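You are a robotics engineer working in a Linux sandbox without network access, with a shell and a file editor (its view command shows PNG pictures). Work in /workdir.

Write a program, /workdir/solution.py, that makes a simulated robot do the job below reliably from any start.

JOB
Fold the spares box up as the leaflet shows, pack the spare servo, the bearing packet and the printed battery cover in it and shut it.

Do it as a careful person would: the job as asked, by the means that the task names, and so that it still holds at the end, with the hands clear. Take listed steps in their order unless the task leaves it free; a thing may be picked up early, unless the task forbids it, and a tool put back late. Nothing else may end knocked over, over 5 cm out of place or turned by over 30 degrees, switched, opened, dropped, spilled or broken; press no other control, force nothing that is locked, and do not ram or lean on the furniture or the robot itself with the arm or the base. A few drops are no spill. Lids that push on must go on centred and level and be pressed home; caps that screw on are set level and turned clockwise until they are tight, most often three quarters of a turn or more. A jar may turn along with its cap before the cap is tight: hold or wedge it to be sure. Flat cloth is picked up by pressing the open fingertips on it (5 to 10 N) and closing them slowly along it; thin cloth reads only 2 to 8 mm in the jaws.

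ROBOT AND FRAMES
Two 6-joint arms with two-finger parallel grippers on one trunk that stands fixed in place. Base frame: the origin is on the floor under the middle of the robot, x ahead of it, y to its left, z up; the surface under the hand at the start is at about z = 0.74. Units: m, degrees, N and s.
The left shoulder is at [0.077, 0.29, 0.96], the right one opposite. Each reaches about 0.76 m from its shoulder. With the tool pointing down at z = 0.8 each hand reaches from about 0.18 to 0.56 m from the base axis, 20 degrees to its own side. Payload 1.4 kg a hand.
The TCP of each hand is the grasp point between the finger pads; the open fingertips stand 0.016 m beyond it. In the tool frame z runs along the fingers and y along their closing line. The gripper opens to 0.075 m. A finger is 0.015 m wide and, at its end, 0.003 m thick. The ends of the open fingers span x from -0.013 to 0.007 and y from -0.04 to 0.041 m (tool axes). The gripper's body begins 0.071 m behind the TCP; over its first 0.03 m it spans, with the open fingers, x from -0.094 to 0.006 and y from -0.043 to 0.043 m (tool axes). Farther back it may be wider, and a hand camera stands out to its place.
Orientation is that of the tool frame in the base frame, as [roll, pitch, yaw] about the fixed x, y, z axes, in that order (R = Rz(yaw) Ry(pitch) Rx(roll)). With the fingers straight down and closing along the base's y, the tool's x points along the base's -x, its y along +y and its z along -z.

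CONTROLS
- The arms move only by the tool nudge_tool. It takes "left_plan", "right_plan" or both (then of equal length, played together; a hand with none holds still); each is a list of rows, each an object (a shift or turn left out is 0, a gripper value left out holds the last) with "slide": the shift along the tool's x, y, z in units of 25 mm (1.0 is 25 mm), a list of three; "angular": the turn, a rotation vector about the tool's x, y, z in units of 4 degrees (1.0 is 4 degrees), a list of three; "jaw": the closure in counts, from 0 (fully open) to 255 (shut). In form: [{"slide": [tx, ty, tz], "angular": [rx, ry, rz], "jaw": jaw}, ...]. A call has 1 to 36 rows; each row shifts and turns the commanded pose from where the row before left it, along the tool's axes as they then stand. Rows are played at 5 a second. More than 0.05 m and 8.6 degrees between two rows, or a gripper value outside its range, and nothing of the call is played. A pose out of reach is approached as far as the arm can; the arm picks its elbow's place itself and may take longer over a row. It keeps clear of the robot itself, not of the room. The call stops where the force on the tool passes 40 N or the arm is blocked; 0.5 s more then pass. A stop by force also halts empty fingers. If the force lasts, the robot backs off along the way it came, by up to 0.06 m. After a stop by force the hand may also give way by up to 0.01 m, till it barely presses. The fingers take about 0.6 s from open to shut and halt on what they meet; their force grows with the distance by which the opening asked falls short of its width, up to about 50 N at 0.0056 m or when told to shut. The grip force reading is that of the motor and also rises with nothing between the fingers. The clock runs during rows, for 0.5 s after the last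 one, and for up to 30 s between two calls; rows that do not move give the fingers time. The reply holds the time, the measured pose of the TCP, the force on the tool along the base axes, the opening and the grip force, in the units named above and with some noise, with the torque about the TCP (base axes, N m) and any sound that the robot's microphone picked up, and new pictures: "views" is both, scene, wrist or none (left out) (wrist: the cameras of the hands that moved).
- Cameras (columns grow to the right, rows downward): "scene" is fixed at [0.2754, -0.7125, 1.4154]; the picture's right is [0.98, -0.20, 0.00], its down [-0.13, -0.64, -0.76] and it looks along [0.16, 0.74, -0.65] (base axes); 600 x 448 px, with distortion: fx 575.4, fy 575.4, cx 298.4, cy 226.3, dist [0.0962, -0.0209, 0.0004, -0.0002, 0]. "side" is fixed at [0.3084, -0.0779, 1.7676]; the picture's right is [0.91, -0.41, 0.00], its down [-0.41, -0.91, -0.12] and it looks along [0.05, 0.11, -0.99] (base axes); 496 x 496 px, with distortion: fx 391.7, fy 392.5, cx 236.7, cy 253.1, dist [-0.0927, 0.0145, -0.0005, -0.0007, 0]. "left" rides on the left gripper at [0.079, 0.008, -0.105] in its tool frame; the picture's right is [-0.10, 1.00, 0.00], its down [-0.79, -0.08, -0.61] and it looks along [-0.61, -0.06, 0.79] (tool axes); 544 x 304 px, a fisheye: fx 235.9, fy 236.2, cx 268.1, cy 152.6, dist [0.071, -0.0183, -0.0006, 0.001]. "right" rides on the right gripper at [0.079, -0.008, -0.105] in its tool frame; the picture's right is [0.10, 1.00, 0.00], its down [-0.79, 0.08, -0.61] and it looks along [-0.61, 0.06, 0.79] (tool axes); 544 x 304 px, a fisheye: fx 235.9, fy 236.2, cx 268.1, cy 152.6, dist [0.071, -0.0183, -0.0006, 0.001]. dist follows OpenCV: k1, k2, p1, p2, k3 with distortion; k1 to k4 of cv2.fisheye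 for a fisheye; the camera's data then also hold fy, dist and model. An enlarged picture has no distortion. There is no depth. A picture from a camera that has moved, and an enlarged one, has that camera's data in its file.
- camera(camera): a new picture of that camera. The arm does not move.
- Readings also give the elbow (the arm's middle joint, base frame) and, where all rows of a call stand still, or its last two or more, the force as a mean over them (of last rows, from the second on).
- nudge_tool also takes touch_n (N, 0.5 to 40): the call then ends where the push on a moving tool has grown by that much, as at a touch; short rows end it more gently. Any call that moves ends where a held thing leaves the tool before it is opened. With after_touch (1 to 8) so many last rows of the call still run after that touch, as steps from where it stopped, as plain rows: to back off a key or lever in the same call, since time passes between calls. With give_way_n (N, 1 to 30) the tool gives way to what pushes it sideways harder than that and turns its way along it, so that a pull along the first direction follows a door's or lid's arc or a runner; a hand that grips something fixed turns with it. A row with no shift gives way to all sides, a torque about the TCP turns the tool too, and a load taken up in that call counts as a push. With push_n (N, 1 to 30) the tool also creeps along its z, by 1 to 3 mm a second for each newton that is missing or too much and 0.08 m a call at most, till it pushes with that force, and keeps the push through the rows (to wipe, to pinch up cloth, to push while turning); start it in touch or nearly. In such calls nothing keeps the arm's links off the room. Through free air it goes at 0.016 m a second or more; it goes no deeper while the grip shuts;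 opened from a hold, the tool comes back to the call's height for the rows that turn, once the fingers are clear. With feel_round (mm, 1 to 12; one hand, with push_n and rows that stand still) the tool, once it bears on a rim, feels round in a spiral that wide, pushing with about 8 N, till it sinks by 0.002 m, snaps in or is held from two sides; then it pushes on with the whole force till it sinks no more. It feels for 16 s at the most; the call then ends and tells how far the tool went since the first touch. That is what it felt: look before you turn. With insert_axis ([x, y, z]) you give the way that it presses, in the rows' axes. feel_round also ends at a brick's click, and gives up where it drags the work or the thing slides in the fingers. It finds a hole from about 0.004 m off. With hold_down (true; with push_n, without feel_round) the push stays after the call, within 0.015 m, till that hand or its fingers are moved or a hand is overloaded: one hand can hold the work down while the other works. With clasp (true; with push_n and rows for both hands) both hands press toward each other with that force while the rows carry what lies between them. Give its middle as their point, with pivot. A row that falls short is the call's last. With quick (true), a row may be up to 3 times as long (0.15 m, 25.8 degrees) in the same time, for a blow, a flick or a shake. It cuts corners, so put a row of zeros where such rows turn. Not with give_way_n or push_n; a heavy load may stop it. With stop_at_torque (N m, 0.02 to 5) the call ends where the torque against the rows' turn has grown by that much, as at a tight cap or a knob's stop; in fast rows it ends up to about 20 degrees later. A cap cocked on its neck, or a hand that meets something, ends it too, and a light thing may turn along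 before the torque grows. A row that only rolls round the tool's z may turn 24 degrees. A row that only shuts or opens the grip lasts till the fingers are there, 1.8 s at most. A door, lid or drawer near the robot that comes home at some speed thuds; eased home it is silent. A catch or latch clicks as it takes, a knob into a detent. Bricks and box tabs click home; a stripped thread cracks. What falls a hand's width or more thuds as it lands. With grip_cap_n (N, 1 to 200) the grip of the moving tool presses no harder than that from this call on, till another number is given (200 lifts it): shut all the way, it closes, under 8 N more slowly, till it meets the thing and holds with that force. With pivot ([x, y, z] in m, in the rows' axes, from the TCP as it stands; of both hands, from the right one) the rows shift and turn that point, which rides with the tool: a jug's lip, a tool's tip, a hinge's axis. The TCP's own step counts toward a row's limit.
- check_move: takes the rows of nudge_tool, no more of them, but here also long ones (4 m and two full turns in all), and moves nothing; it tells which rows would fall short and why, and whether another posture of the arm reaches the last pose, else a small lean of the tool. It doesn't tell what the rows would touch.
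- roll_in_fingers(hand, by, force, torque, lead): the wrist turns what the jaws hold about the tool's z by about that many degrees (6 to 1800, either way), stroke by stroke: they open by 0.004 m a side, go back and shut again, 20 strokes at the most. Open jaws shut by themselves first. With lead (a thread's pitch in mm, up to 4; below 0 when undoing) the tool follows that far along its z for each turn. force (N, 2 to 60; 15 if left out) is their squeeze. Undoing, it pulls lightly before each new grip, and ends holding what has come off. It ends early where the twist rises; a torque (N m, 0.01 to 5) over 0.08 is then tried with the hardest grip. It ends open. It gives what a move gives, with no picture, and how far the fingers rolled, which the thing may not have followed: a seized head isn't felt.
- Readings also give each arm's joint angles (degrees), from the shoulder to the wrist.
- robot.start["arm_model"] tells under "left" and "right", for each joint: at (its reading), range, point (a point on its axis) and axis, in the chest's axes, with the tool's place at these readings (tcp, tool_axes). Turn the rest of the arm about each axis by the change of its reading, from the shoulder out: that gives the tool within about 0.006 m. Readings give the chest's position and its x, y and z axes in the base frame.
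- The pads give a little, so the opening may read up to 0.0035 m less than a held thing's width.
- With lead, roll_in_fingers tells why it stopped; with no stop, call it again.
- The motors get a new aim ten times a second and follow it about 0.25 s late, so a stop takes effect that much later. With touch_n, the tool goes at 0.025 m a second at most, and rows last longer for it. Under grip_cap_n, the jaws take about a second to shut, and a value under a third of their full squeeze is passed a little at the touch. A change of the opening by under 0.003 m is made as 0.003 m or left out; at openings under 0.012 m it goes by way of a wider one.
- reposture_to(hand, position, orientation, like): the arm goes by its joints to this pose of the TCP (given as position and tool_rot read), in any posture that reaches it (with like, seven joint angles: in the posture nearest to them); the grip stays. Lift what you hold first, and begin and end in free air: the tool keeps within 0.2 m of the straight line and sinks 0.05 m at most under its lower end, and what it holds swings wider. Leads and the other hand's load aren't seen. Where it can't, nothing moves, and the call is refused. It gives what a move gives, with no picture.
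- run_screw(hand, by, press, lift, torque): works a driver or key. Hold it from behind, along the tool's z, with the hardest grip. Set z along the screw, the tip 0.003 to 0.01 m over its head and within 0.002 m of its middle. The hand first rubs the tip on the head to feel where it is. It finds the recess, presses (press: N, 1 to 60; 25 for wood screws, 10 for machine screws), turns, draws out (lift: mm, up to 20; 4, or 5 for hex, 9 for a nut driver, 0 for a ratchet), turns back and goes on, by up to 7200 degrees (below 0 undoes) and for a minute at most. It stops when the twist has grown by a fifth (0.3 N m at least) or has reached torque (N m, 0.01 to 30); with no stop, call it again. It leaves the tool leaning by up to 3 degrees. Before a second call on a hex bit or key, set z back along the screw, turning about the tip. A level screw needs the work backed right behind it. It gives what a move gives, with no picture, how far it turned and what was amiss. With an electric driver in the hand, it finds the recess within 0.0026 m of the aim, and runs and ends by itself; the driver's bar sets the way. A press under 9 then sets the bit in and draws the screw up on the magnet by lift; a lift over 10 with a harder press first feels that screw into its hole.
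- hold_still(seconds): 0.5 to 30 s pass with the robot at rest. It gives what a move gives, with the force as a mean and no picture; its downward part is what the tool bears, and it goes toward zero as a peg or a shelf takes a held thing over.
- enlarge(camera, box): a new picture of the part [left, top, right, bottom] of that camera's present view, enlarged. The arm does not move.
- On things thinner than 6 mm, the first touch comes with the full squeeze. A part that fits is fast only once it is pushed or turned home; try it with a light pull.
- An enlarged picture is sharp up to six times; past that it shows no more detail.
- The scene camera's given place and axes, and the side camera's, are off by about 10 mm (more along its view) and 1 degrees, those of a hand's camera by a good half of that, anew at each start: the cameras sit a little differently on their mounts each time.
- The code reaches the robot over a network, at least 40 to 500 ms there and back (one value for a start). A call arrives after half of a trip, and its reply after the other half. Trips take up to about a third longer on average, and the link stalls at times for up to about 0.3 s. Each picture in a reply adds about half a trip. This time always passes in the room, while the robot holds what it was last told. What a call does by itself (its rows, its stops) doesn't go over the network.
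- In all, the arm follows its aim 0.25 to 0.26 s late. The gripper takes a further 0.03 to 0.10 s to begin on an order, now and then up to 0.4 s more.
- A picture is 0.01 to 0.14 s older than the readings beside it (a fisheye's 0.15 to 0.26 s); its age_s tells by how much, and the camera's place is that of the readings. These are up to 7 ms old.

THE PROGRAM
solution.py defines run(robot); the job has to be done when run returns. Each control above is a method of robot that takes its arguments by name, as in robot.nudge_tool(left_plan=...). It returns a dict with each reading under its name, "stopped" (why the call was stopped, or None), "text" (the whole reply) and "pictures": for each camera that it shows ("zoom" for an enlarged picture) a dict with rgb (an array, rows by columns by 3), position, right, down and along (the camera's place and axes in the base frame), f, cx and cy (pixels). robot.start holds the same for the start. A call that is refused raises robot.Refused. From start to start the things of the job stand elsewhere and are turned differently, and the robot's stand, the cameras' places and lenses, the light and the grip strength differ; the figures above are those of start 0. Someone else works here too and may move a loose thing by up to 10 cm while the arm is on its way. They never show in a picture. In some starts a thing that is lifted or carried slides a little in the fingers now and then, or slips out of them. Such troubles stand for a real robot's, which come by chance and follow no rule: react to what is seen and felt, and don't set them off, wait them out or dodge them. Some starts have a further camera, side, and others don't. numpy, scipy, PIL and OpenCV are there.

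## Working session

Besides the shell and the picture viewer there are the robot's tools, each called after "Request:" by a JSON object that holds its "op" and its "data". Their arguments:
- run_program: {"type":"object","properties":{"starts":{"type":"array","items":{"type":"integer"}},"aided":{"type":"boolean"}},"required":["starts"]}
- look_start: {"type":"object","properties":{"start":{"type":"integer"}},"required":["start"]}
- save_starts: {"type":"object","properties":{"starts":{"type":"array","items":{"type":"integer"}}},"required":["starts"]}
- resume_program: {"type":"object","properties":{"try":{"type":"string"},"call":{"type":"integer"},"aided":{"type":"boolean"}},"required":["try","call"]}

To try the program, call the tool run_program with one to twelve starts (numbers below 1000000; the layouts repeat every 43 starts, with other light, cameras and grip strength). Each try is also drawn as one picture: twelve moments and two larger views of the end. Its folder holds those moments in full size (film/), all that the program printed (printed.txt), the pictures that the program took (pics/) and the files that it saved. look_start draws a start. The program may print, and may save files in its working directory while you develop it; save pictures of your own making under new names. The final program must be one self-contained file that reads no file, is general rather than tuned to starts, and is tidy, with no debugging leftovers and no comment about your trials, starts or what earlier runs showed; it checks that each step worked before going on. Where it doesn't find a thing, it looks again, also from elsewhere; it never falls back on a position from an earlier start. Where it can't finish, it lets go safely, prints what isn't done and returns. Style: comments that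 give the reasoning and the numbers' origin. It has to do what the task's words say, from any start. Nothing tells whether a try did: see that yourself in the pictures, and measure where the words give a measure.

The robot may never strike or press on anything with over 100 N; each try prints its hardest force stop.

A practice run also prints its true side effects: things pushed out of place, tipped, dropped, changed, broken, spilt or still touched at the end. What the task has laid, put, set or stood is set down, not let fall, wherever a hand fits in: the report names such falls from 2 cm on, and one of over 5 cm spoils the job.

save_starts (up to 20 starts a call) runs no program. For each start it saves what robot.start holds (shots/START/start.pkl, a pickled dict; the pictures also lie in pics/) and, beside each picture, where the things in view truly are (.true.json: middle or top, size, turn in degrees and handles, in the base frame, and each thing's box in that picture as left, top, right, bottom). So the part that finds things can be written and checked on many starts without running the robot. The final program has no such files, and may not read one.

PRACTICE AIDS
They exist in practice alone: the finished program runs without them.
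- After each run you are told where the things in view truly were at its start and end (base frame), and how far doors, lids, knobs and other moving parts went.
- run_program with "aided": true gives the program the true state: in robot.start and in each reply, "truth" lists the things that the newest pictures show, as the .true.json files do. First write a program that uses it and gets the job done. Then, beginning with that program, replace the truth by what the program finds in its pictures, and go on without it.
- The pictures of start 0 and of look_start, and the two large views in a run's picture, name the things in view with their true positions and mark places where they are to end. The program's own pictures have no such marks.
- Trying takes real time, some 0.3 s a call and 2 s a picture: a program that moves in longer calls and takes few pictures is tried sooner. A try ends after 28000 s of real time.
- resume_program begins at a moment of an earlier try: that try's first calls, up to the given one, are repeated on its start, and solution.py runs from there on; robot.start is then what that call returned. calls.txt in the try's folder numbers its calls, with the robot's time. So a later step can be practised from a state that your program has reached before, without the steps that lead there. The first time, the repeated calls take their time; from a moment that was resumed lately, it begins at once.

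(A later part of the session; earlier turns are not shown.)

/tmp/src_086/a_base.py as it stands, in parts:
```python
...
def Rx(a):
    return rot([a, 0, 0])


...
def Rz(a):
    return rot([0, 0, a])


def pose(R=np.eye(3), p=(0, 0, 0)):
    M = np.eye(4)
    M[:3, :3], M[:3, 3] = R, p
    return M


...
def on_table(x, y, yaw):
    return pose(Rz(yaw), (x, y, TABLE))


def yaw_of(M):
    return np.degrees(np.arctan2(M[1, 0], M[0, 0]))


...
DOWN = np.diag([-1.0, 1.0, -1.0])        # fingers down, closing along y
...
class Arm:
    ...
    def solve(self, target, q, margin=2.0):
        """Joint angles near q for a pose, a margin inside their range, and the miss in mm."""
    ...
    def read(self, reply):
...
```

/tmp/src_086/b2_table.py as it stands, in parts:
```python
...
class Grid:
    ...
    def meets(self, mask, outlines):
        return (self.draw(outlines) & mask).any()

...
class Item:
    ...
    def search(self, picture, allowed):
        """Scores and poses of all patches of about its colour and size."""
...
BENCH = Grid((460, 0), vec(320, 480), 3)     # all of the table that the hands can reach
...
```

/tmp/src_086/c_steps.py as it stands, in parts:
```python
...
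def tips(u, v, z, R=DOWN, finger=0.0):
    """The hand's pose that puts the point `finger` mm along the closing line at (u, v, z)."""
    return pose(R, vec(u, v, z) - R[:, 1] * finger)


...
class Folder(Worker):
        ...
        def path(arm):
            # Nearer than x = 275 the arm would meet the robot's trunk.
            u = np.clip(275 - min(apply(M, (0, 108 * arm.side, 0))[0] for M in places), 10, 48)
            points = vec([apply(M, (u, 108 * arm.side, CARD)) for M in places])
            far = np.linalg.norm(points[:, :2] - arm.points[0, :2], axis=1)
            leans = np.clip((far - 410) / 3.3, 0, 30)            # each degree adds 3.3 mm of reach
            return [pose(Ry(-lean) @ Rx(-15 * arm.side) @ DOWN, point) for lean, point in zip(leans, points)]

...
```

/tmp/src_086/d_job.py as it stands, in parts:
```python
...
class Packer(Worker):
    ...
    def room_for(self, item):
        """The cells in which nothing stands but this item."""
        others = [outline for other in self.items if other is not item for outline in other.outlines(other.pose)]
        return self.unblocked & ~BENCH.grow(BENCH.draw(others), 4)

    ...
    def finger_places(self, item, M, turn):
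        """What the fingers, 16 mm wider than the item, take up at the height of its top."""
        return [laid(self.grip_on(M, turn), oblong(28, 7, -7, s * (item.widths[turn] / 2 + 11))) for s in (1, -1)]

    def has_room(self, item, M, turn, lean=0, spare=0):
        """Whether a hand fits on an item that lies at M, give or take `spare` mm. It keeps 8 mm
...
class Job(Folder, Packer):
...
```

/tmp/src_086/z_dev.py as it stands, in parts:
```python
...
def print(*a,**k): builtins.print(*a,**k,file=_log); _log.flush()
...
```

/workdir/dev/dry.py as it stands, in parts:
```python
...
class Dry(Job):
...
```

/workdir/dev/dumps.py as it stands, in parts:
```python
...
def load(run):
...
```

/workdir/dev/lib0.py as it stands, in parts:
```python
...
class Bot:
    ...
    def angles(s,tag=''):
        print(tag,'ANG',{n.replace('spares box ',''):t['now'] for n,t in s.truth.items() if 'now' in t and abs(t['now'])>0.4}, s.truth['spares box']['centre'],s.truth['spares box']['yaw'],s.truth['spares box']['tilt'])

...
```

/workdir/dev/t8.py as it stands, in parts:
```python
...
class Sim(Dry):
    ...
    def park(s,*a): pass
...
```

```bash
cd /workdir && for s in 39 40; do echo "## $s"; grep -E "^==|shift|draw|servo|packet|cover|pack|NOTE|BACK|line" runs/088_start$s/log.txt | grep -v click | ./sq | cut -c1-130 | head -90; done; cat dev/t9.py; cat src/b2_table.py
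```

```text
## 39
line -80
22 cover [313 -322] 153 e[-2 -1]2
22 servo [430 93] -62 e[-5 1]-2
22 packet [339 93] 97 e[0 0]-1
== cal 22 t=66.8 [-2 -1 0] [0 1 0]
25 packet [338 92] 98 e[-1 -2]0
37 shift bearing packet [338.2 92 ] -> [338 114] hold (90, 0)
49 packet [337 113] 0 e[1 -1]-0
61 servo [430 90] -60 e[-5 -2]-0
68 shift servo [429.7 89.9] -> [428 96] hold (0, 0) db[2 2 0]
80 servo [425 95] -4 e[-1 -4]-3
== placed 83 t=165.0 [-3 -1 1] [1 -1 -2]
== sides 123 t=275.8 [-1 -1 0] [0 0 -2]
== ears 209 t=511.4 [0 1 0] [0 -1 -1]
== tipped 218 t=536.0 [-3 0 1] [-2 -1 -3]
 NOTE 238 stopped in row 3 (right hand): the held thing left the tool; the commanded pose is now the 
== front 252 t=609.5 [-1 0 -3] [0 0 -2]
255 servo [426 95] -2 e[-1 -3]0
262 shift servo [425.9 95.1] -> [290 66] hold (0, 0) db[3 2 0]
274 servo [286 68] -88 e[-2 -1]2
== flap 308 t=717.4 [0 -2 -4] [0 -1 -2]
== wings 338 t=809.9 [2 0 -5] [-3 0 -1]
341 servo [285 69] -88 e[-3 -1]2
346 shift servo [285.3 68.6] -> [428 96] hold (0, 12)
358 servo [430 97] -2 e[0 -3]-2
== open 378 t=888.5 [2 0 -3] [-4 0 1]
381 cover [313 -323] 153 e[-2 -2]2
382 pack lean 0
394 cover [388 -92] 0 e[4 -1]-0
400 servo [430 97] -2 e[-1 -4]-2
401 pack lean 12
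413 servo [390 1] -2 e[4 -7]-4
419 packet [335 113] 0 e[-1 -2]-0
420 pack lean 0
432 packet [382 -37] 2 e[2 2]1
== packed 435 t=1001.5 [2 -1 -2] [-3 1 -1]
== shut 464 t=1086.2 [2 1 -3] [-4 0 2]
## 40
line -80
22 cover [400 -311] 34 e[-1 -3]-3
22 servo [422 102] 28 e[1 -6]3
22 packet [586 82] 166 e[-2 -4]-1
== cal 22 t=64.2 [0 0 0] [0 1 -2]
31 packet [591 82] 168 e[3 -4]2
237 draw bearing packet [591 82] -> [530 108] db[1 3 0]
249 packet [535 106] 168 e[3 -2]2
== placed 252 t=123.1 [-1 0 -1] [-1 -1 -1]
== sides 292 t=230.0 [1 2 1] [0 0 -2]
== ears 386 t=474.2 [0 -1 -1] [-1 0 -1]
== tipped 395 t=498.1 [0 2 0] [-1 0 -1]
== front 418 t=550.9 [-1 1 -1] [-1 0 0]
421 servo [422 103] 27 e[1 -5]1
426 shift servo [422.3 103.1] -> [344 102] hold (0, 0) db[0 3 0]
 NOTE 431 stopped in row 10 (left hand): the held thing left the tool; the commanded pose is now the 
 BACK OFF ['bring', 'move'] stopped in row 10 (left hand):
444 servo [403 100] -6 e[-1 -5]-2
451 shift servo [403.5 100.2] -> [344 102] hold (0, 0) db[0 3 0]
463 servo [340 103] -87 e[-2 1]3
466 packet [535 107] 168 e[3 -2]2
475 shift bearing packet [535 106.7] -> [428 126] hold (90, 0) db[0 3 0]
487 packet [427 128] 0 e[2 -1]0
== flap 521 t=710.9 [2 -1 -1] [1 0 -1]
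== wings 551 t=801.1 [2 -2 0] [-1 0 0]
== open 568 t=841.6 [1 -1 0] [-1 -1 -1]
571 cover [398 -313] 34 e[-3 -5]-3
572 pack lean 0
584 cover [388 -89] 3 e[1 -1]0
590 servo [340 102] -87 e[-2 -1]3
591 pack lean 0 db[0 2 0]
 BACK OFF ['<lambda>', 'pack'] the grip has missed
609 servo [271 106] 87 e[21 -2]-3
610 pack lean 0 db[1 2 0]
 BACK OFF ['<lambda>', 'pack'] the grip has missed
628 servo [252 109] -92 e[-2 -1]-1
631 servo [253 108] -87 e[-1 -2]3
633 draw servo [253.2 108 ] -> [308 108]
645 servo [304 110] -87 e[0 1]3
651 servo [302 109] -87 e[-2 -1]3
652 pack lean 0
664 servo [385 1] -4 e[3 -6]0
670 packet [426 126] 0 e[0 -3]0
671 pack lean 0
683 packet [384 -39] 0 e[3 3]-2
== packed 686 t=1043.5 [3 0 0] [-2 1 0]
== shut 715 t=1125.6 [1 0 -1] [-3 0 1]
import sys,glob; sys.path.insert(0,'/workdir/dev')
from dumps import *
ims=[]
for run in sys.argv[1:]:
    d=ck(run,'cal'); P,arms=load(run); its=list_items(); [i.__dict__.update(e) for i,e in zip(its,d['items'])]
    top=np.zeros((*BENCH.shape,3)); w=np.zeros(BENCH.shape)
    for p in P[18:24]:
        pix=p.pixels(apply(inv(p.pose),BENCH.room(0))); k=(p.at(pix,1-p.hand)>.99)*(np.linalg.norm(BENCH.room(0)-p.pose[:3,3],axis=2)/300)**-8; top+=p.at(pix,p.rgb)*k[...,None]; w+=k
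    im=cv2.resize((top/(w[...,None]+1e-9)).astype(np.uint8),None,fx=3,fy=3)
    for m,c in ((d['table'],(0,255,0)),(d['needed'],(255,0,255))):
        cs,_=cv2.findContours(cv2.resize(m.astype(np.uint8),None,fx=3,fy=3,interpolation=0),cv2.RETR_LIST,cv2.CHAIN_APPROX_NONE); cv2.drawContours(im,cs,-1,c,1)
    ims.append(im[::-1,::-1][100:,80:-80]); print(run,d['line'])
sheet(ims,2)


# -------------------------------------------------------- what lies on the table

class Grid:
    """Square cells over a part of the table; rows run along x and columns along y."""

    def __init__(self, centre, half, cell):
        self.cell, self.origin = cell, vec(centre) - half
        self.shape = tuple((2 * np.broadcast_to(half, 2) / cell).astype(int) + 1)
        self.points = np.moveaxis(np.indices(self.shape), 0, 2) * cell + self.origin

    def room(self, height):
        return np.dstack([self.points, np.full(self.shape, TABLE + height)])

    def draw(self, outlines):
        """The cells within any of the convex outlines."""
        mask = np.zeros(self.shape, np.uint8)
        for outline in outlines:
            cells = (vec(outline)[:, :2] - self.origin)[:, ::-1] / self.cell
            cv2.fillConvexPoly(mask, cv2.convexHull((cells * 16).round().astype(np.int32)), 1, shift=4)
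        return mask > 0

    def meets(self, mask, outlines):
        return (self.draw(outlines) & mask).any()

    def grow(self, mask, by):
        return cv2.distanceTransform((~mask).astype(np.uint8), cv2.DIST_L2, 5) <= by / self.cell

    def match(self, evidence, template):
        """The best score of a template that is centred on its own origin, and where that is."""
        scores = cv2.matchTemplate(evidence.astype(np.float32), template.astype(np.float32), cv2.TM_CCORR)
        i = np.unravel_index(scores.argmax(), scores.shape)
        return scores[i] / np.abs(template).sum(), self.origin + (i + vec(template.shape) // 2) * self.cell


def oblong(length, width, u=0, v=0):
    return [(u + a * length / 2, v + b * width / 2) for a, b in ((1, 1), (1, -1), (-1, -1), (-1, 1))]


def laid(M, outline, height=0):
    return apply(M, [(*p, height) for p in outline])


def blank_outlines(box):
    return [laid(box, panel[3]) for panel in PANELS.values()]


def match_blank(pictures, near, reach, turn):
    """The flat blank's pose, within reach mm and turn degrees of `near`, and a score up to 1."""
    grid, own = Grid(near[:2, 3], 310 + reach, 4), Grid((0, 0), 308, 4)
    evidence = np.zeros(grid.shape)
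    for picture in pictures:
        warmth, green, bright, _ = np.moveaxis(picture.seen(grid.room(CARD)), 2, 0)
        known = (bright > 70) & (np.abs(green) < 0.08) & (np.abs(warmth - 0.07) < 0.2)
        if known.sum() > 500:
            # Only tan card and grey table are left; the light's cast shifts both alike.
            middle = np.mean(np.percentile(warmth[known], (10, 95)))
            evidence += np.clip((warmth - middle) / 0.04, -1, 1) * known
    found = []
    for yaw in yaw_of(near) + np.arange(-turn, turn + 1, 2):
        card = own.grow(own.draw(blank_outlines(pose(Rz(yaw)))), 0)
        rim = card & own.grow(~card, 30)
        score, place = grid.match(np.clip(evidence, -1, 1), rim * 1.0 - (own.grow(card, 24) & ~card))
        found.append((score, *place, yaw))
    score, *place = max(found)
    return on_table(*place), score


class Item:
    """A thing to pack: a coloured block whose length lies along its own x."""

    def __init__(self, name, size, hues, saturation, widths, slot, label=None, tabs=None, pales=False):
        self.name, self.size, self.hues, self.saturation = name, size, hues, saturation
        self.label, self.tabs, self.pales = label, tabs, pales
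        self.widths, self.turn, self.slot = widths, max(widths), slot
        self.pose = None
        self.misses = 0                  # grips that have failed where it now lies

    def outlines(self, M):
        return [laid(M, outline) for outline in (oblong(*self.size[:2]), self.tabs) if outline]

    def evidence(self, picture, grid):
        """+1 where the cells have the item's colour, -1 where not, 0 where they are hidden."""
        points = grid.room(self.size[2])
        hue, saturation, value = picture.hsv(points)
        own = ((hue - self.hues[0]) % 360 < self.hues[1] - self.hues[0]) \
            & (saturation > self.saturation) & (value > 0.14)
        if self.pales:
            # Blur and glare turn orange to tan, and shade turns tan card to a dark orange.
            own = np.where(grid.grow(picture.shows_card(points), 8), own & (value > picture.level),
                           own | (np.abs(hue - 32) < 20) & (saturation > np.where(value > 0.9, 0.1, 0.27)) & (value > 0.3))
        if not self.label:               # close over print and slots
            own = ~grid.grow(~grid.grow(own, 6), 6)
        return np.where(own, 1.0, -1.0 * (value > 0.14))

    def template(self, yaw, eye, grid):
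        """How it looks in the plane of its top, from a camera at `eye` beside and above it."""
        M, height = pose(Rz(yaw)), self.size[2]

        def sunk(points, depth):
            return points + (eye - points) * depth / (eye[2] - height + depth)

        top = laid(M, oblong(*self.size[:2]))
        shape = grid.draw([np.r_[top, sunk(top, height)]]
                          + ([np.r_[sunk(laid(M, self.tabs), 2), sunk(laid(M, self.tabs), height - 2)]]
                             if self.tabs else []))
        label = grid.draw([laid(M, self.label)] if self.label else [])
        return 2.0 * (shape & ~label) - grid.grow(shape, 7)

    def match(self, picture, near, reach):
        """The best score (1 is perfect) and pose within reach mm of a point."""
        eye = picture.pose[:3, 3] - (*near, TABLE)
        best = (-1, near, 0)
        for cell, yaws in ((2, np.arange(0, 360 if self.label else 180, 10)), (0.8, np.arange(-6, 7, 1.5))):
            grid, own = Grid(best[1], 64 + reach, cell), Grid((0, 0), 64, cell)
            evidence = self.evidence(picture, grid)
            best = max(((*grid.match(evidence, self.template(yaw, eye, own)), yaw) for yaw in best[2] + yaws),
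                       key=lambda found: found[0])
            reach = 4
        return best[0], on_table(*best[1], best[2])

    def search(self, picture, allowed):
        """Scores and poses of all patches of about its colour and size."""
        own = BENCH.grow((self.evidence(picture, BENCH) > 0) & allowed, 3).astype(np.uint8)
        _, _, stats, centres = cv2.connectedComponentsWithStats(own)
        share = stats[:, cv2.CC_STAT_AREA] * BENCH.cell ** 2 / np.prod(self.size[:2])
        return [self.match(picture, BENCH.origin + centre[::-1] * BENCH.cell, 16)
                for centre in centres[(share > 0.5) & (share < 3.5)]]


def list_items():
    """Sizes and colours as measured in the hand cameras' pictures, and each one's width in the
    jaws by the hand's turn against it. They lie side by side in the box, at v = slot; the middle
    one goes in held by its ends (turn 90), where the fingers have room."""
    return [Item('battery cover', (72, 44, 18), (-15, 11), 0.5, {0: 44}, -47),
            Item('servo', (41, 36, 20), (200, 245), 0.4, {0: 40}, 48, oblong(35, 19, 0, -4.5), oblong(54, 3, 0, 7.5)),
            Item('bearing packet', (56, 38, 18), (14, 30), 0.52, {0: 38, 90: 56}, 0, pales=True)]


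BENCH = Grid((460, 0), vec(320, 480), 3)     # all of the table that the hands can reach


def locate(item, pictures, allowed, least=0.55):
    """Gives an item the pose within the allowed cells that fits best; False if none fits well."""
    found = [(score - np.linalg.norm(picture.pose[:3, 3] - M[:3, 3]) / 2000, M)
             for picture in pictures for score, M in item.search(picture, allowed) if score > least]
    if found:                            # among good fits the nearest camera's is the most exact
        _, item.pose = max(found, key=lambda f: f[0])
    return bool(found)


def free_table(pictures, box, items):
    """The cells of bare table around the flat blank, counting it and the items as bare.

    The table is plain grey: any edge or colour belongs to a thing or to the table's rim."""
    card = BENCH.grow(BENCH.draw(blank_outlines(box)), 9)
    feet = [foot for item in items for foot in item.outlines(item.pose)]
    busy, weights = np.zeros(BENCH.shape), np.zeros(BENCH.shape)
    for picture in pictures:
        eye = picture.pose[:3, 3]
        _, saturation, value = picture.hsv(BENCH.room(0))
        shapes = [np.r_[foot, eye + (foot - eye) * (eye[2] - TABLE) / (eye[2] - TABLE - 20)] for foot in feet]
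        known = ~BENCH.grow(value < 0.06, 9) & ~card & ~BENCH.grow(BENCH.draw(shapes), 18)
        steep = np.hypot(*np.gradient(cv2.GaussianBlur(np.log(value + 0.05), (0, 0), 0.7)))
        weight = known * (np.linalg.norm(BENCH.room(0) - eye, axis=2) / 300) ** -5
        busy += weight * np.maximum(steep / 0.045, saturation / 0.27)
        weights += weight
    busy = busy > weights
    # Specks under 300 mm2 are shadows' edges.
    _, labels, stats, _ = cv2.connectedComponentsWithStats(busy.astype(np.uint8))
    busy &= stats[labels, cv2.CC_STAT_AREA] * BENCH.cell ** 2 > 300
    # Gaps under 24 mm are closed, so that the inside of a tray does not count as table.
    labels = cv2.connectedComponents((~BENCH.grow(busy, 12)).astype(np.uint8), connectivity=4)[1]
    return BENCH.grow(labels == np.bincount(labels[card]).argmax(), 10)
```

```bash
cd /workdir && cat dev/t8.py; cat dev/dumps.py; cat src/c_steps.py | sed -n 1,215p
```

```text
import sys,glob,time; sys.path.insert(0,'/workdir/dev')
from dry import *
rng=np.random.default_rng(int(sys.argv[1])); SHOVE=float(sys.argv[2])
class Sim(Dry):
    def reaches(s,arm,M,margin=9):
        s.checks+=1
        if not arm.spans(M): return False
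        yaw=abs(yaw_of(M@pose(DOWN))); lean=np.degrees(np.arcsin(M[0,2])); z=M[2,3]-TABLE
        if z>50: return True
        lim=(256 if yaw<45 else 236 if yaw<100 else 265)+(3*lean if lean>0 else 5*lean)
        return M[0,3]>lim-9+margin or (175<M[0,3]<200 and yaw<8 and abs(lean)<2)
    def find(s,it):
        if s.pending: 
            it.pose=pose(p=(*s.pending.pop(),0))@it.pose
        return s.arm_for(it.pose)
    def park(s,*a): pass
    def look(s,*a,**k): pass
    def back_off(s): s.out.append('BACK')
    def take(s,arm,it,turn,lean=0):
        s.out.append(f'{it.name[:2]}{turn//90}' +(f'L{lean}' if lean else ''))
        if rng.random()<SHOVE:
            it.misses+=1
            for _ in range(200):
                M=pose(p=(*rng.uniform(-75,75,2),0))@it.pose@pose(Rz(rng.uniform(-20,20)))
                if not BENCH.meets(~s.room_for(it)|~s.table|BENCH.grow(s.card_cells(),3),it.outlines(M)): it.pose=M; break
            s.out.append(f'shoved{it.pose[:2,3].round()}'); raise Stopped('x')
    def bring(s,arm,it,goal,h): s.pending.append(rng.normal(0,2.5,2)); it.misses=0; s.out.append('>box' if h>30 else f'>{goal[0,3]:.0f},{goal[1,3]:.0f}')
    def slide(s,paths,press,pull):
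        p=list(paths.values())[0]; d=gap(p[0],p[-1])[:2]; s.pending.append(rng.normal(0,2,2)-6*d/np.linalg.norm(d)); s.out.append(f'DRAW{p[0][0,3]:.0f},{p[0][1,3]:.0f}>{p[-1][0,3]:.0f},{p[-1][1,3]:.0f}')
    def drag(s,places): s.box=pose(p=(*rng.normal(0,4,2),0))@places[-1]
    def carry(s,goal): s.box=pose(p=(*rng.normal(0,3,2),0))@goal
    def note(s,*a,**k): pass
    def save(s,t): pass
    def told(s,*a): pass
    def seat_tabs(s,a): pass
    def attempt(s,what,*a,**k):
        try: Job.attempt(s,what,*a,**k)
        except Failed as e: s.out.append('!!'+str(e)); raise
    def crease(s,x,action,least,expected,u=0,yaw=0): s.place_box(x,yaw); s.angles.update(expected)
seen={}
for f in sorted(glob.glob('/workdir/runs/0[78]*/ck_cal.pkl')): seen[int(f.split('start')[1].split('/')[0])%43]=f
tot=0
for lay,f in sorted(seen.items()):
    d,l,r=pickle.load(open(f,'rb')); j=Sim(); j.pending=[]; j.checks=0; j.clicks=2
    for i,e in zip(j.items,d['items']): i.pose=e['pose']
    for k in ('box','angles','table','unblocked','needed','line'): setattr(j,k,d[k])
    Job.park(j); t=time.time()
    try: j.place_box(335); j.out.append('|'); j.fold_box(); j.out.append('|'); j.pack_box()
    except Failed as e:
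        j.out.append('FAILED'); im=np.zeros((*BENCH.shape,3),np.uint8); im[j.table]=90; im[j.needed]+=np.uint8([40,0,40]); im[j.card_cells()]=(170,140,90); im[BENCH.draw([laid(j.box,oblong(124,172))])]=(200,170,110)
        for i,c in zip(j.items,((255,0,0),(60,60,255),(255,150,0))): im[BENCH.draw(i.outlines(i.pose))]=c
        im=cv2.resize(im[::-1,::-1][40:,30:-30],None,fx=2,fy=2,interpolation=0); cv2.putText(im,f'{lay} line {j.line}',(5,20),0,.6,(255,255,255)); cv2.imwrite(f'/tmp/fail_{sys.argv[1]}_{lay}.png',im[...,::-1])
    n=sum(o[0] in '>D' for o in j.out); tot+=n
    if n>int(sys.argv[3]) or any(o[0] in '!F' for o in j.out): print(lay,n,f'{time.time()-t:.0f}s c{j.checks}',' '.join(j.out)[:420],flush=True)
print(len(seen),'moves',tot)
from dry import *
from PIL import Image
NAME={'front wall':'front','wall top':'top','inner wall':'inner','back wall':'back','left lid wing':'left wing','right lid wing':'right wing','lid flap':'flap'}
def load(run):
    shots,ad=pickle.load(open(f'/workdir/runs/{run}/dump.pkl','rb')); arms={}
    for d in ad: a=Arm.__new__(Arm); a.__dict__.update(d); a.trace=[]; arms[a.name]=a
    P=[]
    for s in shots:
        a=arms[s['arm']]; a.q,a.reading,a.width=s['q'],s['reading'],s['width']; p=Picture(s['data'],a); p.s=s
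        p.true={NAME.get(n[11:],n[11:]):t['now'] for n,t in s['truth'].items() if n.startswith('spares box ') and 'now' in t}
        P.append(p)
    return P,arms
def ck(run,tag): return pickle.load(open(f'/workdir/runs/{run}/ck_{tag}.pkl','rb'))[0]
def sheet(ims,cols,path='/tmp/a.png'):
    ims=list(ims)+[np.zeros_like(ims[0])]*(-len(ims)%cols)
    Image.fromarray(np.vstack([np.hstack(ims[i:i+cols]) for i in range(0,len(ims),cols)]).astype(np.uint8)).save(path)
def true_box(p):
    T=p.s['truth']; t=T['spares box']; yaw=t['yaw']+90
    return p.s['X']@on_table(t['centre'][0]*1e3,t['centre'][1]*1e3,yaw)
def looks(run):
    P,arms=load(run)
    return [(a,b) for a,b in zip(P[24:],P[25:]) if a.s['call']==b.s['call'] and a.arm is not b.arm and abs(a.pose[1,3]-b.pose[1,3])<260 and a.pose[2,3]>1020 and abs(a.pose[1,3]-b.pose[1,3])>200]
def overlay(p,box,ang,col=(0,255,255),im=None):
    im=p.rgb.copy() if im is None else im
    for n,M in fold(ang).items():
        o=vec([(*q,CARD/2) for q in PANELS[n][3]]); o=np.concatenate([np.linspace(a,b,8) for a,b in zip(o,np.roll(o,-1,0))])
        for u,v in p.pixels(apply(inv(p.pose)@box@M,o)): cv2.circle(im,(int(u*8),int(v*8)),4,col,-1,cv2.LINE_AA,3)
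    return im


# ------------------------------------------------------------ hands and eyes
# Hand poses are written for the right hand and mirrored for the left.

def tips(u, v, z, R=DOWN, finger=0.0):
    """The hand's pose that puts the point `finger` mm along the closing line at (u, v, z)."""
    return pose(R, vec(u, v, z) - R[:, 1] * finger)


def mirrored(arm, M):
    return MIRROR @ M @ MIRROR if arm.side > 0 else M


def raised(M, by):
    return pose(p=(0, 0, by)) @ M


def cos(a):
    return np.cos(np.radians(a))


def sin(a):
    return np.sin(np.radians(a))


def rest_of(most):
    """The angle to which a crease springs back from `most`; measured from 65 to 172 degrees."""
    return 0.545 * (most - 7.5)


PARK = tips(290, -270, 900, Rx(10) @ DOWN)
ASTRIDE = Ry(10) @ DOWN                          # on a side wall, clear of the back ears
FORWARD = Ry(-42) @ Rx(28) @ Rz(90) @ DOWN       # at the box's front, clear of the robot's stand


class Worker(Body):
    """The robot with what it knows: the box's pose, its creases' angles and the items."""

    def __init__(self, robot):
        super().__init__(robot)
        self.box, self.angles = on_table(400, 0, 0), dict.fromkeys(PANELS, 0.0)
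        self.items = list_items()

    def other(self, arm):
        return self.left if arm is self.right else self.right

    def at(self, arm, *place, **options):
        """A pose given in the box's frame."""
        return self.box @ mirrored(arm, tips(*place, **options))

    def way(self, arm, place, R=DOWN, width=None, finger=0.0, force=(0, 0, 0)):
        """A waypoint given in the box's frame."""
        force = self.box[:3, :3] @ (vec(force) * (1, -arm.side, 1))
        return Way(self.at(arm, *place, R, finger), width, force, -finger * arm.side)

    def travel(self, paths, **options):
        self.move(paths, step=30, turn=7, **options)

    def park(self, *arms):
        self.travel({arm: [Way(mirrored(arm, PARK), OPEN)] for arm in arms or self.arms})
        for arm in arms or self.arms:
            if arm.adrift:
                self.reposture(arm, mirrored(arm, PARK))

    def back_off(self):
        """Lets go and draws each hand out along its fingers, then up and aside."""
        with suppress(Stopped):
            self.move({arm: [Way(arm.now, np.clip(arm.width + 10, 30, OPEN))] for arm in self.arms}, rest=3)
        for arm, lift in product(self.arms, (False, True)):
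            short = max(TABLE + 130 - arm.aim[2, 3], 0)
            with suppress(Stopped):
                self.move({arm: [raised(arm.aim, short) if lift else
                                 arm.aim @ pose(p=(0, 0, -min(short, 45)))]}, step=12)
        for arm in sorted(self.arms, key=lambda arm: -arm.aim[1, 3] * arm.side):
            with suppress(Stopped):
                self.travel({arm: [Way(raised(mirrored(arm, PARK), 40), OPEN)]})
            with suppress(Stopped):
                self.reposture(arm, mirrored(arm, PARK))

    def slide(self, paths, press, pull):
        """Presses shut fingertips on a thing and draws it along {arm: poses}: they grip it better
        than the table does. `pull` is the force in N with which the soft arms keep up."""

        def pulling(a, b):
            d = gap(a, b)[:2]
            return Way(b, force=(*(pull * d / max(np.linalg.norm(d), 1)), -press))

        def both(legs, **options):
            self.move({arm: legs(path) for arm, path in paths.items()}, **options)

        both(lambda path: [Way(raised(path[0], z), 0) for z in (70, 12)], turn=7, grip_cap_n=200)
        both(lambda path: [path[0], Way(path[0], force=(0, 0, -press))], step=3)
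        self.note('pressed', *paths)
        both(lambda path: [pulling(a, b) for a, b in zip(path, path[1:])], step=6, rest=2)
        self.note('slid', *paths)
        both(lambda path: [Way(path[-1], force=(0, 0, -3)), *(raised(path[-1], z) for z in (3, 15, 80))])

    def view_from(self, places, width=OPEN):
        """Takes the hands to {arm: pose} and returns their cameras' pictures from there."""
        self.travel({arm: [Way(M, width)] for arm, M in places.items()}, rest=3, views='wrist')
        shown = self.reply.get('pictures', {})
        return [Picture(shown.get(arm.name) or self.call('camera', camera=arm.name)['pictures'][arm.name], arm)
                for arm in places]

    def survey(self, ahead=0):
        """Pictures of the table from above; what the fingers hide in one, the next one shows."""
        return [picture for M in (tips(250 + ahead, -140, 960), tips(390, -200 + ahead, 930), PARK)
                for picture in self.view_from({arm: mirrored(arm, M) for arm in self.arms})]

    def learn_arms(self):
        """Finds the blank and uses its outline to learn where hands and cameras truly are."""
        pictures = []
        for ahead in (0, 50):
            pictures += self.survey(ahead)
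            self.box, score = match_blank(pictures[-6:], self.box, 200, 60)
            self.note(f'blank {score:.2f}')
            if score < 0.35:
                continue
            for arm in self.arms:
                for M in (tips(300, -80, 950), tips(360, -120, 815, Rx(-18) @ DOWN),
                          tips(360, -30, 820, Rx(45) @ DOWN), tips(460, -90, 820, Ry(-15) @ DOWN),
                          tips(340, -40, 825, Rz(90) @ DOWN), tips(340, -60, 830, Rx(35) @ Rz(90) @ DOWN)):
                    pictures += self.view_from({arm: mirrored(arm, M)})
                self.park(arm)
            self.box, share = calibrate(pictures[-18:], self.box)
            self.note(f'cal {share:.2f}')
            if share > 0.6:
                return
        raise Failed('the flat blank was not found')

    def over_box(self, arms, u, apart=105, height=300):
        """Pictures of the box about its point u. The cameras see it 17 degrees off the fingers'
        direction, in the half of the picture that the shut fingers leave free."""
        x, y, _ = apply(self.box, (u, 0, 0))
        tilt = np.clip((x - 380) / 8, 0, 30)
        R = Ry(-tilt) @ DOWN
        behind = height * sin(tilt + 17) / cos(tilt + 17)
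        return self.view_from({arm: pose(R, vec(np.clip(x - behind, 190, 330), np.clip(y, -130, 130) + apart * arm.side,
                                                TABLE + height) - R @ (79, 0, -121)) for arm in arms}, 0)

    def measure(self, pictures, doubted):
        """Takes the box's pose and creases from pictures; False if nothing fits them. Where it
        doesn't look as expected, it may have been turned, or other creases may have moved."""
        loose = ['back', 'lid', 'flap', 'left wing', 'right wing'] if self.angles['inner'] > 70 else list(PANELS)[1:]
        for names, turn in product((doubted, sorted({*doubted, *loose})), (0, 30, -30, 60, -60)):
            box, angles, misfit = fit_box(pictures, self.box @ pose(Rz(turn)), self.angles, names)
            if misfit < 0.15:            # a right fit gives under 0.1, a wrong panel about 0.2
                self.box, self.angles = box, angles
                self.note(f'LOOK m{misfit:.2f}' + f' NOTE turn {turn}' * bool(turn), doubted=names)
                return True
            self.note(f'NOTE misfit {misfit:.2f}')
        return False

    def look(self, *doubted, u=0):
        """Measures the box's pose and the doubted creases, and notes where the loose items lie.
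        If the box has moved far or is not recognised, it is looked at again from elsewhere."""
        for ahead, height in ((0, 300), (0, 280), (-40, 330), (60, 330)):
            before = self.box
            pictures = self.over_box(self.arms, u + ahead, height=height)
            if self.measure(pictures, doubted) and np.linalg.norm(gap(before, self.box)[:2]) < 35:
                break
        else:
            raise Failed('the box was not recognised')
        self.park()
        self.mark_card(pictures)
        for item in self.items:
            if not self.is_packed(item):
                locate(item, pictures, self.table, 0.75)

    def is_packed(self, item):
        u, v, _ = apply(inv(self.box), item.pose[:3, 3])
        return self.angles['inner'] > 70 and abs(u) < 50 and abs(v) < 75

    def mark_card(self, pictures):
        for picture in pictures:
            picture.panels = {name: self.box @ M for name, M in fold(self.angles).items()}
        return pictures


# ------------------------------------------------------------------- folding

class Folder(Worker):
    """The moves on the card. All creases spring back, so each is bent well past its angle."""

    def hold(self, arm, u=0, v=-40, lean=0, width=56):
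        """Presses the card down with two fingertips, the hand leaning out of the other's way."""
        R = Ry(-lean) @ Rx(30) @ Rz(90) @ DOWN
        self.travel({arm: [self.way(arm, p, R, width) for p in ((u, v - 30, 110), (u, v, 50), (u, v, 12))]})
        self.move({arm: [self.way(arm, (u, v, 1), R)]}, step=3)
        self.move({arm: [self.way(arm, (u, v, 0), R, force=(0, 0, -22))]})
        self.note('hold', arm)

    def unhold(self, arm):
        """The working hand leaves first, then the holding one."""
        self.park(self.other(arm))
        self.move({arm: [raised(arm.aim, 2), raised(arm.aim, 50), pose(p=(0, 30 * arm.side, 110)) @ arm.aim]}, step=15)
        self.park(arm)

    def drag(self, places):
        """Slides the flat blank through a list of poses, a hand on each of its side panels."""

        def path(arm):
            # Nearer than x = 275 the arm would meet the robot's trunk.
            u = np.clip(275 - min(apply(M, (0, 108 * arm.side, 0))[0] for M in places), 10, 48)
            points = vec([apply(M, (u, 108 * arm.side, CARD)) for M in places])
            far = np.linalg.norm(points[:, :2] - arm.points[0, :2], axis=1)
            leans = np.clip((far - 410) / 3.3, 0, 30)            # each degree adds 3.3 mm of reach
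            return [pose(Ry(-lean) @ Rx(-15 * arm.side) @ DOWN, point) for lean, point in zip(leans, points)]

        self.slide({arm: path(arm) for arm in self.arms}, press=9, pull=5)
        self.box = places[-1]

    def fold_up(self, arm, name, u, hinge, depth, length, most, lean, extra):
        """Folds a panel, `length` long and from v = -hinge to depth mm farther out, up and over.
```

```bash
cd /workdir && python3 dev/t9.py 088_start39 088_start40; ls /tmp/*.png | head -3; awk '{print $1,$2,$3,$4}' runs/087_start39/calls.txt | sed -n '1,3p'; cut -c1-60 runs/087_start39/calls.txt | awk '{c=$0; sub(/^[^a-z]*/,"",c); split(c,a,/[ (]/); if(a[1]!=p){ if(n>8) print s, p, n; n=0; s=$1; p=a[1]} n++}'
```

```text
088_start39 -80
088_start40 -80
/tmp/a.png
/tmp/b.png
/tmp/cal1.png
1 2.0 s nudge_tool
2 4.6 s nudge_tool
3 7.0 s nudge_tool
```

View /tmp/a.png

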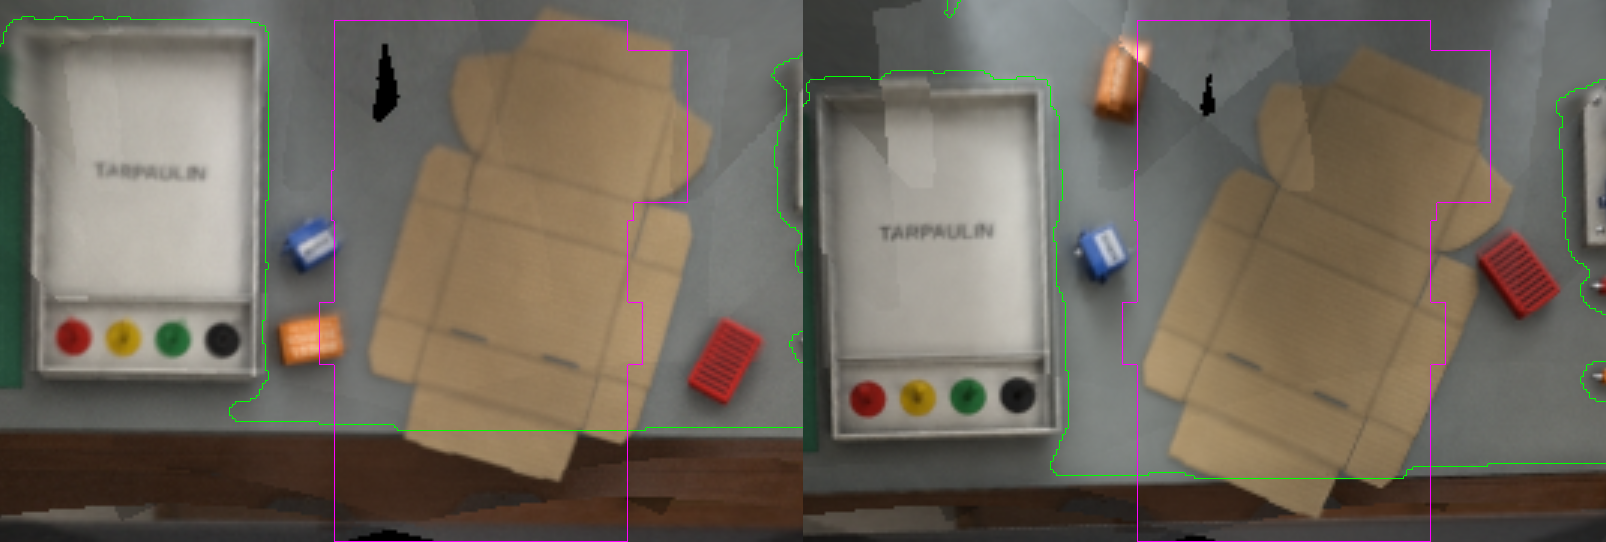

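```bash
cd /workdir && sed -n 215,560p src/c_steps.py | grep -n "def " ; python3 - <<'E'
import re
src=open('/workdir/src/c_steps.py').read()
for n in ('carry','crease_back'):
    m=re.search(r'    def %s\(.*?(?=\n    def )'%n,src,re.S); print(m.group(0))
src=open('/workdir/src/a_base.py').read()
for n in ('reaches','spans','facing'):
    m=re.search(r'    def %s\(.*?(?=\n    def |\Z)'%n,src,re.S); print(m.group(0))
E
awk '{k=$4; if(k!=p){ if(n>12) print s, t, p, n; n=0; s=$1; t=$2; p=k} n++} END{print s,t,p,n}' runs/087_start39/calls.txt
```

```text
5:        def finger(angle, radius, tilt, along=0.0, across=0.0, down=0.0, width=OPEN):
11:        def lifted():
44:    def fold_side(self, arm):
50:    def fold_wing(self, arm):
55:    def on_wall(self, arm, side, u, z, width=None, R=ASTRIDE, ear=(0, 0), press=0):
62:    def turn_ear(self, arm, end, first, start, most, R=DOWN, out=45):
67:        def jaws(side, angle, z, width, askew=0):
80:    def fold_back_ear(self, arm):
84:        def jaws(u, width, z=26, outer=wall - 7, push=0):
101:    def fold_front_ear(self, arm):
112:    def grip_walls(self, *arms, u=0, z=24, R=ASTRIDE, upright=92, press=0):
115:        def jaws(width, *heights):
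127:    def let_go(self, *arms, u=0, z=24, R=ASTRIDE, upright=89):
131:    def carry(self, goal):
140:    def tip_over(self, arms, end, most, shift):
145:        def tipped(arm, angle):
154:    def crease_front(self):
159:    def crease_back(self):
166:    def roll_front(self, arm, v=-45):
169:        def far_tip(u, z, width, lean=0, tilt=20, yaw=90, push=(0, 0)):
173:        def rolled(angle, radius):
204:    def seat_tabs(self, arm):
207:        def above(z, v=-55, press=0):
215:    def crease_flap(self, arm):
220:        def spatula(place, force=(0, 0, 0)):
223:        def behind(angle, push=0.0):
243:    def on_lid(self, arm, rise, press=0, nearer=0):
251:    def swing_lid(self, arm):
258:        def brace(u, z, v=58):
261:        def under(back, v=-58):
289:    def tuck_flap(self, arm, v=25):
295:        def along(a):
298:        def on_flap(rise, bend, off=0.0, width=46):
305:        def post(u, z=44, push=0):
308:        def is_inside():
    def carry(self, goal):
        """Slides the box to a new place by a side wall."""
        arm = max(self.arms, key=lambda arm: (self.angles[arm.name + ' side'] > 60, self.box[1, 3] * arm.side))
        grip = dict(u=-35, R=Ry(-25) @ DOWN) if self.angles['back'] > 15 else {}     # clear of a raised lid
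        self.grip_walls(arm, upright=90, **grip)
        self.move({arm: [goal @ inv(self.box) @ arm.aim]}, step=8, turn=3, rest=1)
        self.box = goal
        self.let_go(arm, **grip)

    def crease_back(self):
        grip = dict(u=20, z=30, R=Ry(-54) @ DOWN, upright=90)
        arm = self.left if self.box[1, 3] > 0 else self.right
        self.grip_walls(arm, **grip)
        self.tip_over([arm], 1, 88, 250 - self.box[0, 3])
        self.let_go(arm, **grip)

    def reaches(self, arm, target, margin=9):
        """Whether a hand can come down to a pose without meeting the robot itself. The command,
        which leads the hand and presses, may lie `margin` mm lower and nearer."""
        if not arm.spans(target):
            return False
        end = pose(p=(-margin, 0, -margin)) @ arm.forward(arm.solve(target, arm.aim_q)[0] - arm.offset)[0]
        above = pose(p=(0, 0, 60)) @ end
        rows = [as_row(tool_step(a, b)) for a, b in ((arm.sent, above), (above, end))]
        return 'fall short' not in self.call('check_move', **{arm.name + '_plan': rows})['text']

    def spans(self, target):
        """Whether a pose is within the joints' ranges, the elbow bent enough to be exact."""
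        q, miss = self.solve(target, self.aim_q)
        return miss < 1 and q[2] > 33


class Way:
    """A waypoint: a pose (None stays), an opening (None stays), and a force that the point
    `finger` mm along the closing line is to exert. All are reached by degrees."""

    def facing(self, point):
        """The direction in which the arm points when it reaches for a point."""
        return np.degrees(np.arctan2(*(point[:2] - self.points[0, :2])[::-1]))

107 179.9 nudge_tool 163
373 688.1 nudge_tool 13
439 750.6 nudge_tool 28
530 854.2 nudge_tool 20
605 956.8 nudge_tool 20
642 1037.3 nudge_tool 22
786 1308.5 reposture_to 1
```

```bash
cd /workdir && cat dev/dry.py | head -40; cat > dev/t10.py <<'E'
import sys; sys.path.insert(0,'/workdir/dev')
src=open('/workdir/dev/t8.py').read().split('seen={}')[0].replace('int(sys.argv[1])','0').replace('float(sys.argv[2])','0'); exec(src)
d,l,r=pickle.load(open('/workdir/runs/088_start39/ck_open.pkl','rb')); j=Sim(); j.pending=[]; j.checks=0; j.clicks=2
for i,e in zip(j.items,d['items']): i.pose=e['pose']
for k in ('box','angles','table','unblocked','needed','line'): setattr(j,k,d[k])
print(j.box[:2,3],yaw_of(j.box),{k:round(v) for k,v in j.angles.items()})
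Job.park(j); s=j.items[1]; j.box=on_table(381,-39,1)
for y in range(104,84,-2):
    print(y,' '.join(''.join('.X'[j.has_room(s,on_table(x,y,0),0,lean)] for lean in (0,-12,12,24,34)) for x in range(400,445,5)))
for y in range(104,84,-2):
    print(y,' '.join(str(int(BENCH.meets(~j.room_for(s), j.finger_places(s,on_table(x,y,0),0)))) for x in range(400,445,5)))
E
python3 dev/t10.py
```

```text
"""dry run: IK only. usage: from dry import *"""
import os,pickle,sys
os.chdir('/tmp')
src=''.join(open(f'/workdir/src/{n}.py').read() for n in ('a_base','b_vision','b2_table','b3_fit','c_steps','d_job'))
exec(src,globals())
np.set_printoptions(precision=1,suppress=True,linewidth=200)
_row=Arm.row
def _checked(self,target,wrench,o):
    q,miss=self.solve(target,self.aim_q); self.trace.append((miss,q[2],np.minimum(q-self.range[:,0],self.range[:,1]-q).min(),*target[:3,3])); return _row(self,target,wrench,o)
Arm.row=_checked
class Dry(Job):
    def __init__(s,start=6):
        class Rb: pass
        r=Rb(); r.start=pickle.load(open(f'/workdir/shots/{start}/start.pkl','rb')); Job.__init__(s,r); s.out=[]
        for a in s.arms: a.trace=[]
    def call(s,control,**k):
        for a in s.arms: a.q=a.aim_q.copy(); a.reading=a.forward(a.q)[0]
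        s.reply={'stopped':None,'text':''}; return s.reply
    def note(s,tag,*a):
        for a in s.arms:
            if a.trace:
                t=vec(a.trace); a.trace=[]
                if t[:,0].max()>1 or t[:,1].min()<45 or t[:,2].min()<6: s.out.append(f'{tag[:10]}:{a.name[0]} miss{t[:,0].max():.0f} el{t[:,1].min():.0f} lim{t[:,2].min():.0f}')
    def measure(s,p,d):
        if "lid" in d and len(d)==2: s.k=1-s.__dict__.get("k",0); s.angles["flap"]=45 if s.k else 96
        return True
    def reposture(s,a,M): a.adrift=False
    def snap(s,*a): pass
    def true_angles(s): return {'back':90,'flap':90}
    def true_box(s): return s.box
    def tell(s,tag,*a): s.note(tag)
    def save(s,tag): s.note(tag); s.out.append(f'[{tag}]')
    def view_from(s,places,w=75): s.travel({a:[Way(M,w)] for a,M in places.items()}); s.note('view'); return []
[380.5 -44.6] 0.6000000000000001 {'base': 0, 'front': 90, 'top': 81, 'inner': 81, 'back': 30, 'lid': 0, 'flap': 52, 'left side': 90, 'left front ear': 90, 'left back ear': 91, 'left wing': 94, 'right side': 91, 'right front ear': 92, 'right back ear': 91, 'right wing': 94}
104 ..... ..... ..... ..... ..... ..... ..... ..... .....
102 ..... ..... ..... ..... ..... ..... ..... ..... .....
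100 ..... ..... ..... ..... ..... ..... ..... ..... .....
98 ..... ..... ..... ..... ..... ..... ..... ..... .....
96 ..... ..... ..... ..... ..... ..... ..... ..... .....
94 ..... ..... ..... ..... ..... ..... ..... ..... .....
92 ..... ..... ..... ..... ..... ..... ..... ..... .....
90 ..... ..... ..... ..... ..... ..... ..... ..... .....
88 ..... ..... ..... ..... ..... ..... ..... ..... .....
86 ..... ..... ..... ..... ..... ..... ..... ..... .....
104 1 1 1 1 1 1 1 1 1
102 1 1 1 1 1 1 1 1 1
100 1 1 1 1 1 0 0 0 0
98 0 0 0 0 0 0 0 0 0
96 0 0 0 0 0 0 0 0 0
94 0 0 0 0 0 0 0 0 0
92 0 0 0 0 0 0 0 0 0
90 0 0 0 0 0 0 0 0 0
88 0 0 0 0 0 0 0 0 0
86 0 0 0 0 0 0 0 0 0
```

```bash
cd /workdir && cat > dev/t11.py <<'E'
import sys; sys.path.insert(0,'/workdir/dev')
from dry import *
d,l,r=pickle.load(open('/workdir/runs/088_start39/ck_open.pkl','rb')); j=Dry(); Job.park(j)
for arm,item in ((j.left,j.items[1]),(j.left,j.items[2]),(j.right,j.items[0]),(j.right,j.items[2])):
  print(arm.name,item.name)
  for x in (378,360,340,320):
    out=[]
    for y in (-40,-50,-60,-70,-80,-90):
        box=on_table(x,y if arm.side>0 else -y,0); tilt=10*np.sign(item.slot); R=Rx(tilt)@Rz(-item.turn*arm.side)@DOWN
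        G=box@tips(3,item.slot,6+.4*abs(tilt),R); res=[arm.solve(M,arm.aim_q) for M in (G,G@pose(p=(0,0,-90)))]
        out.append('/'.join(f'{q[2]:.0f}'+(f'!{m:.0f}' if m>1 else '') for q,m in res))
    print(x,out)
E
python3 dev/t11.py; sed -n '/def grip_walls/,/def carry/p' src/c_steps.py; (for s in 1 2 3; do python3 dev/t8.py $s 0.12 99 > /tmp/t8_$s.txt & done; wait; cat /tmp/t8_[123].txt | cut -c1-330)
```

```text
left servo
378 ['58/38', '54/31!2', '49/23!5', '43/15!10', '36/11!10', '26/8!12']
360 ['65/49', '61/43', '57/38', '53/29!3', '48/21!7', '41/12!8']
340 ['72/58', '68/53', '65/48', '61/42', '57/38!1', '52/36!4']
320 ['78/65', '75/61', '71/56', '68/52', '64/46', '60/40']
left bearing packet
378 ['56/44', '50/37', '44/26', '37/22!26', '25/21!36', '10!3/4!10']
360 ['62/52', '58/47', '53/40', '47/31', '40/23!16', '30/22!38']
340 ['68/59', '64/55', '60/49', '55/43', '49/35', '43/23']
320 ['74/65', '70/61', '66/57', '61/51', '56/45', '51/38']
right battery cover
378 ['58/38', '53/30!2', '48/22!5', '43/14!10', '36/11!10', '24/8!12']
360 ['65/48', '61/43', '57/38', '52/28!3', '47/20!7', '41/12!8']
340 ['72/57', '68/53', '65/48', '60/41', '56/38!2', '51/36!4']
320 ['78/64', '74/60', '71/56', '67/51', '63/46', '59/39']
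right bearing packet
378 ['56/44', '50/37', '44/26', '37/22!26', '25/21!36', '10!3/4!10']
360 ['62/52', '58/47', '53/40', '47/31', '40/23!16', '30/22!38']
340 ['68/59', '64/55', '60/49', '55/43', '49/35', '43/23']
320 ['74/65', '70/61', '66/57', '61/51', '56/45', '51/38']
    def grip_walls(self, *arms, u=0, z=24, R=ASTRIDE, upright=92, press=0):
        """Takes side walls from above and stands them upright."""

        def jaws(width, *heights):
            return {arm: [self.on_wall(arm, self.angles[arm.name + ' side'], u, h, width, R) for h in heights]
                    for arm in arms}

        self.travel(jaws(40, 105, 68))
        self.move(jaws(40, z), step=12)
        self.move(jaws(0, z), rest=4, grip_cap_n=200)
        self.move({arm: [self.on_wall(arm, upright, u, z, 0, R, press=press)] for arm in arms})
        if press:                        # the box slides a little with the hand that leans on it
            self.box = pose(p=(0, gap(arms[0].aim, arms[0].now)[1], 0)) @ self.box
        self.note('wall', *arms)

    def let_go(self, *arms, u=0, z=24, R=ASTRIDE, upright=89):
        self.move({arm: [self.on_wall(arm, upright, u, h, width, R) for h, width in ((z, 0), (z, 36), (z, 36), (z + 75, 36))]
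                   for arm in arms})

    def carry(self, goal):
39 14 89s c243 be1 >338,114 se0 >458,102 | DRAW457,103>440,84 DRAW444,92>416,90 DRAW425,88>452,90 DRAW444,87>416,90 DRAW422,90>452,90 !!the servo is in the way DRAW446,88>416,90 !!the servo is in the way !!the servo is in the way !!the servo is in the way !!the servo is in the way DRAW419,89>446,96 DRAW441,94>416,90 DRAW421,95>4
33 moves 184
39 5 66s c32 be1 >338,114 se0 >428,96 | se0 >296,66 se0L12 >428,96 | ba0 >box !!the servo is not in the box FAILED
33 moves 179
20 5 109s c9730 be1 >428,102 | be0 shoved[382.  99.] BACK be0 >338,78 be1 >350,102 | ba0 shoved[ 208. -305.] BACK DRAW208,-305>248,-306 ba0 >box !!the servo is not in the box FAILED
33 moves 180
```

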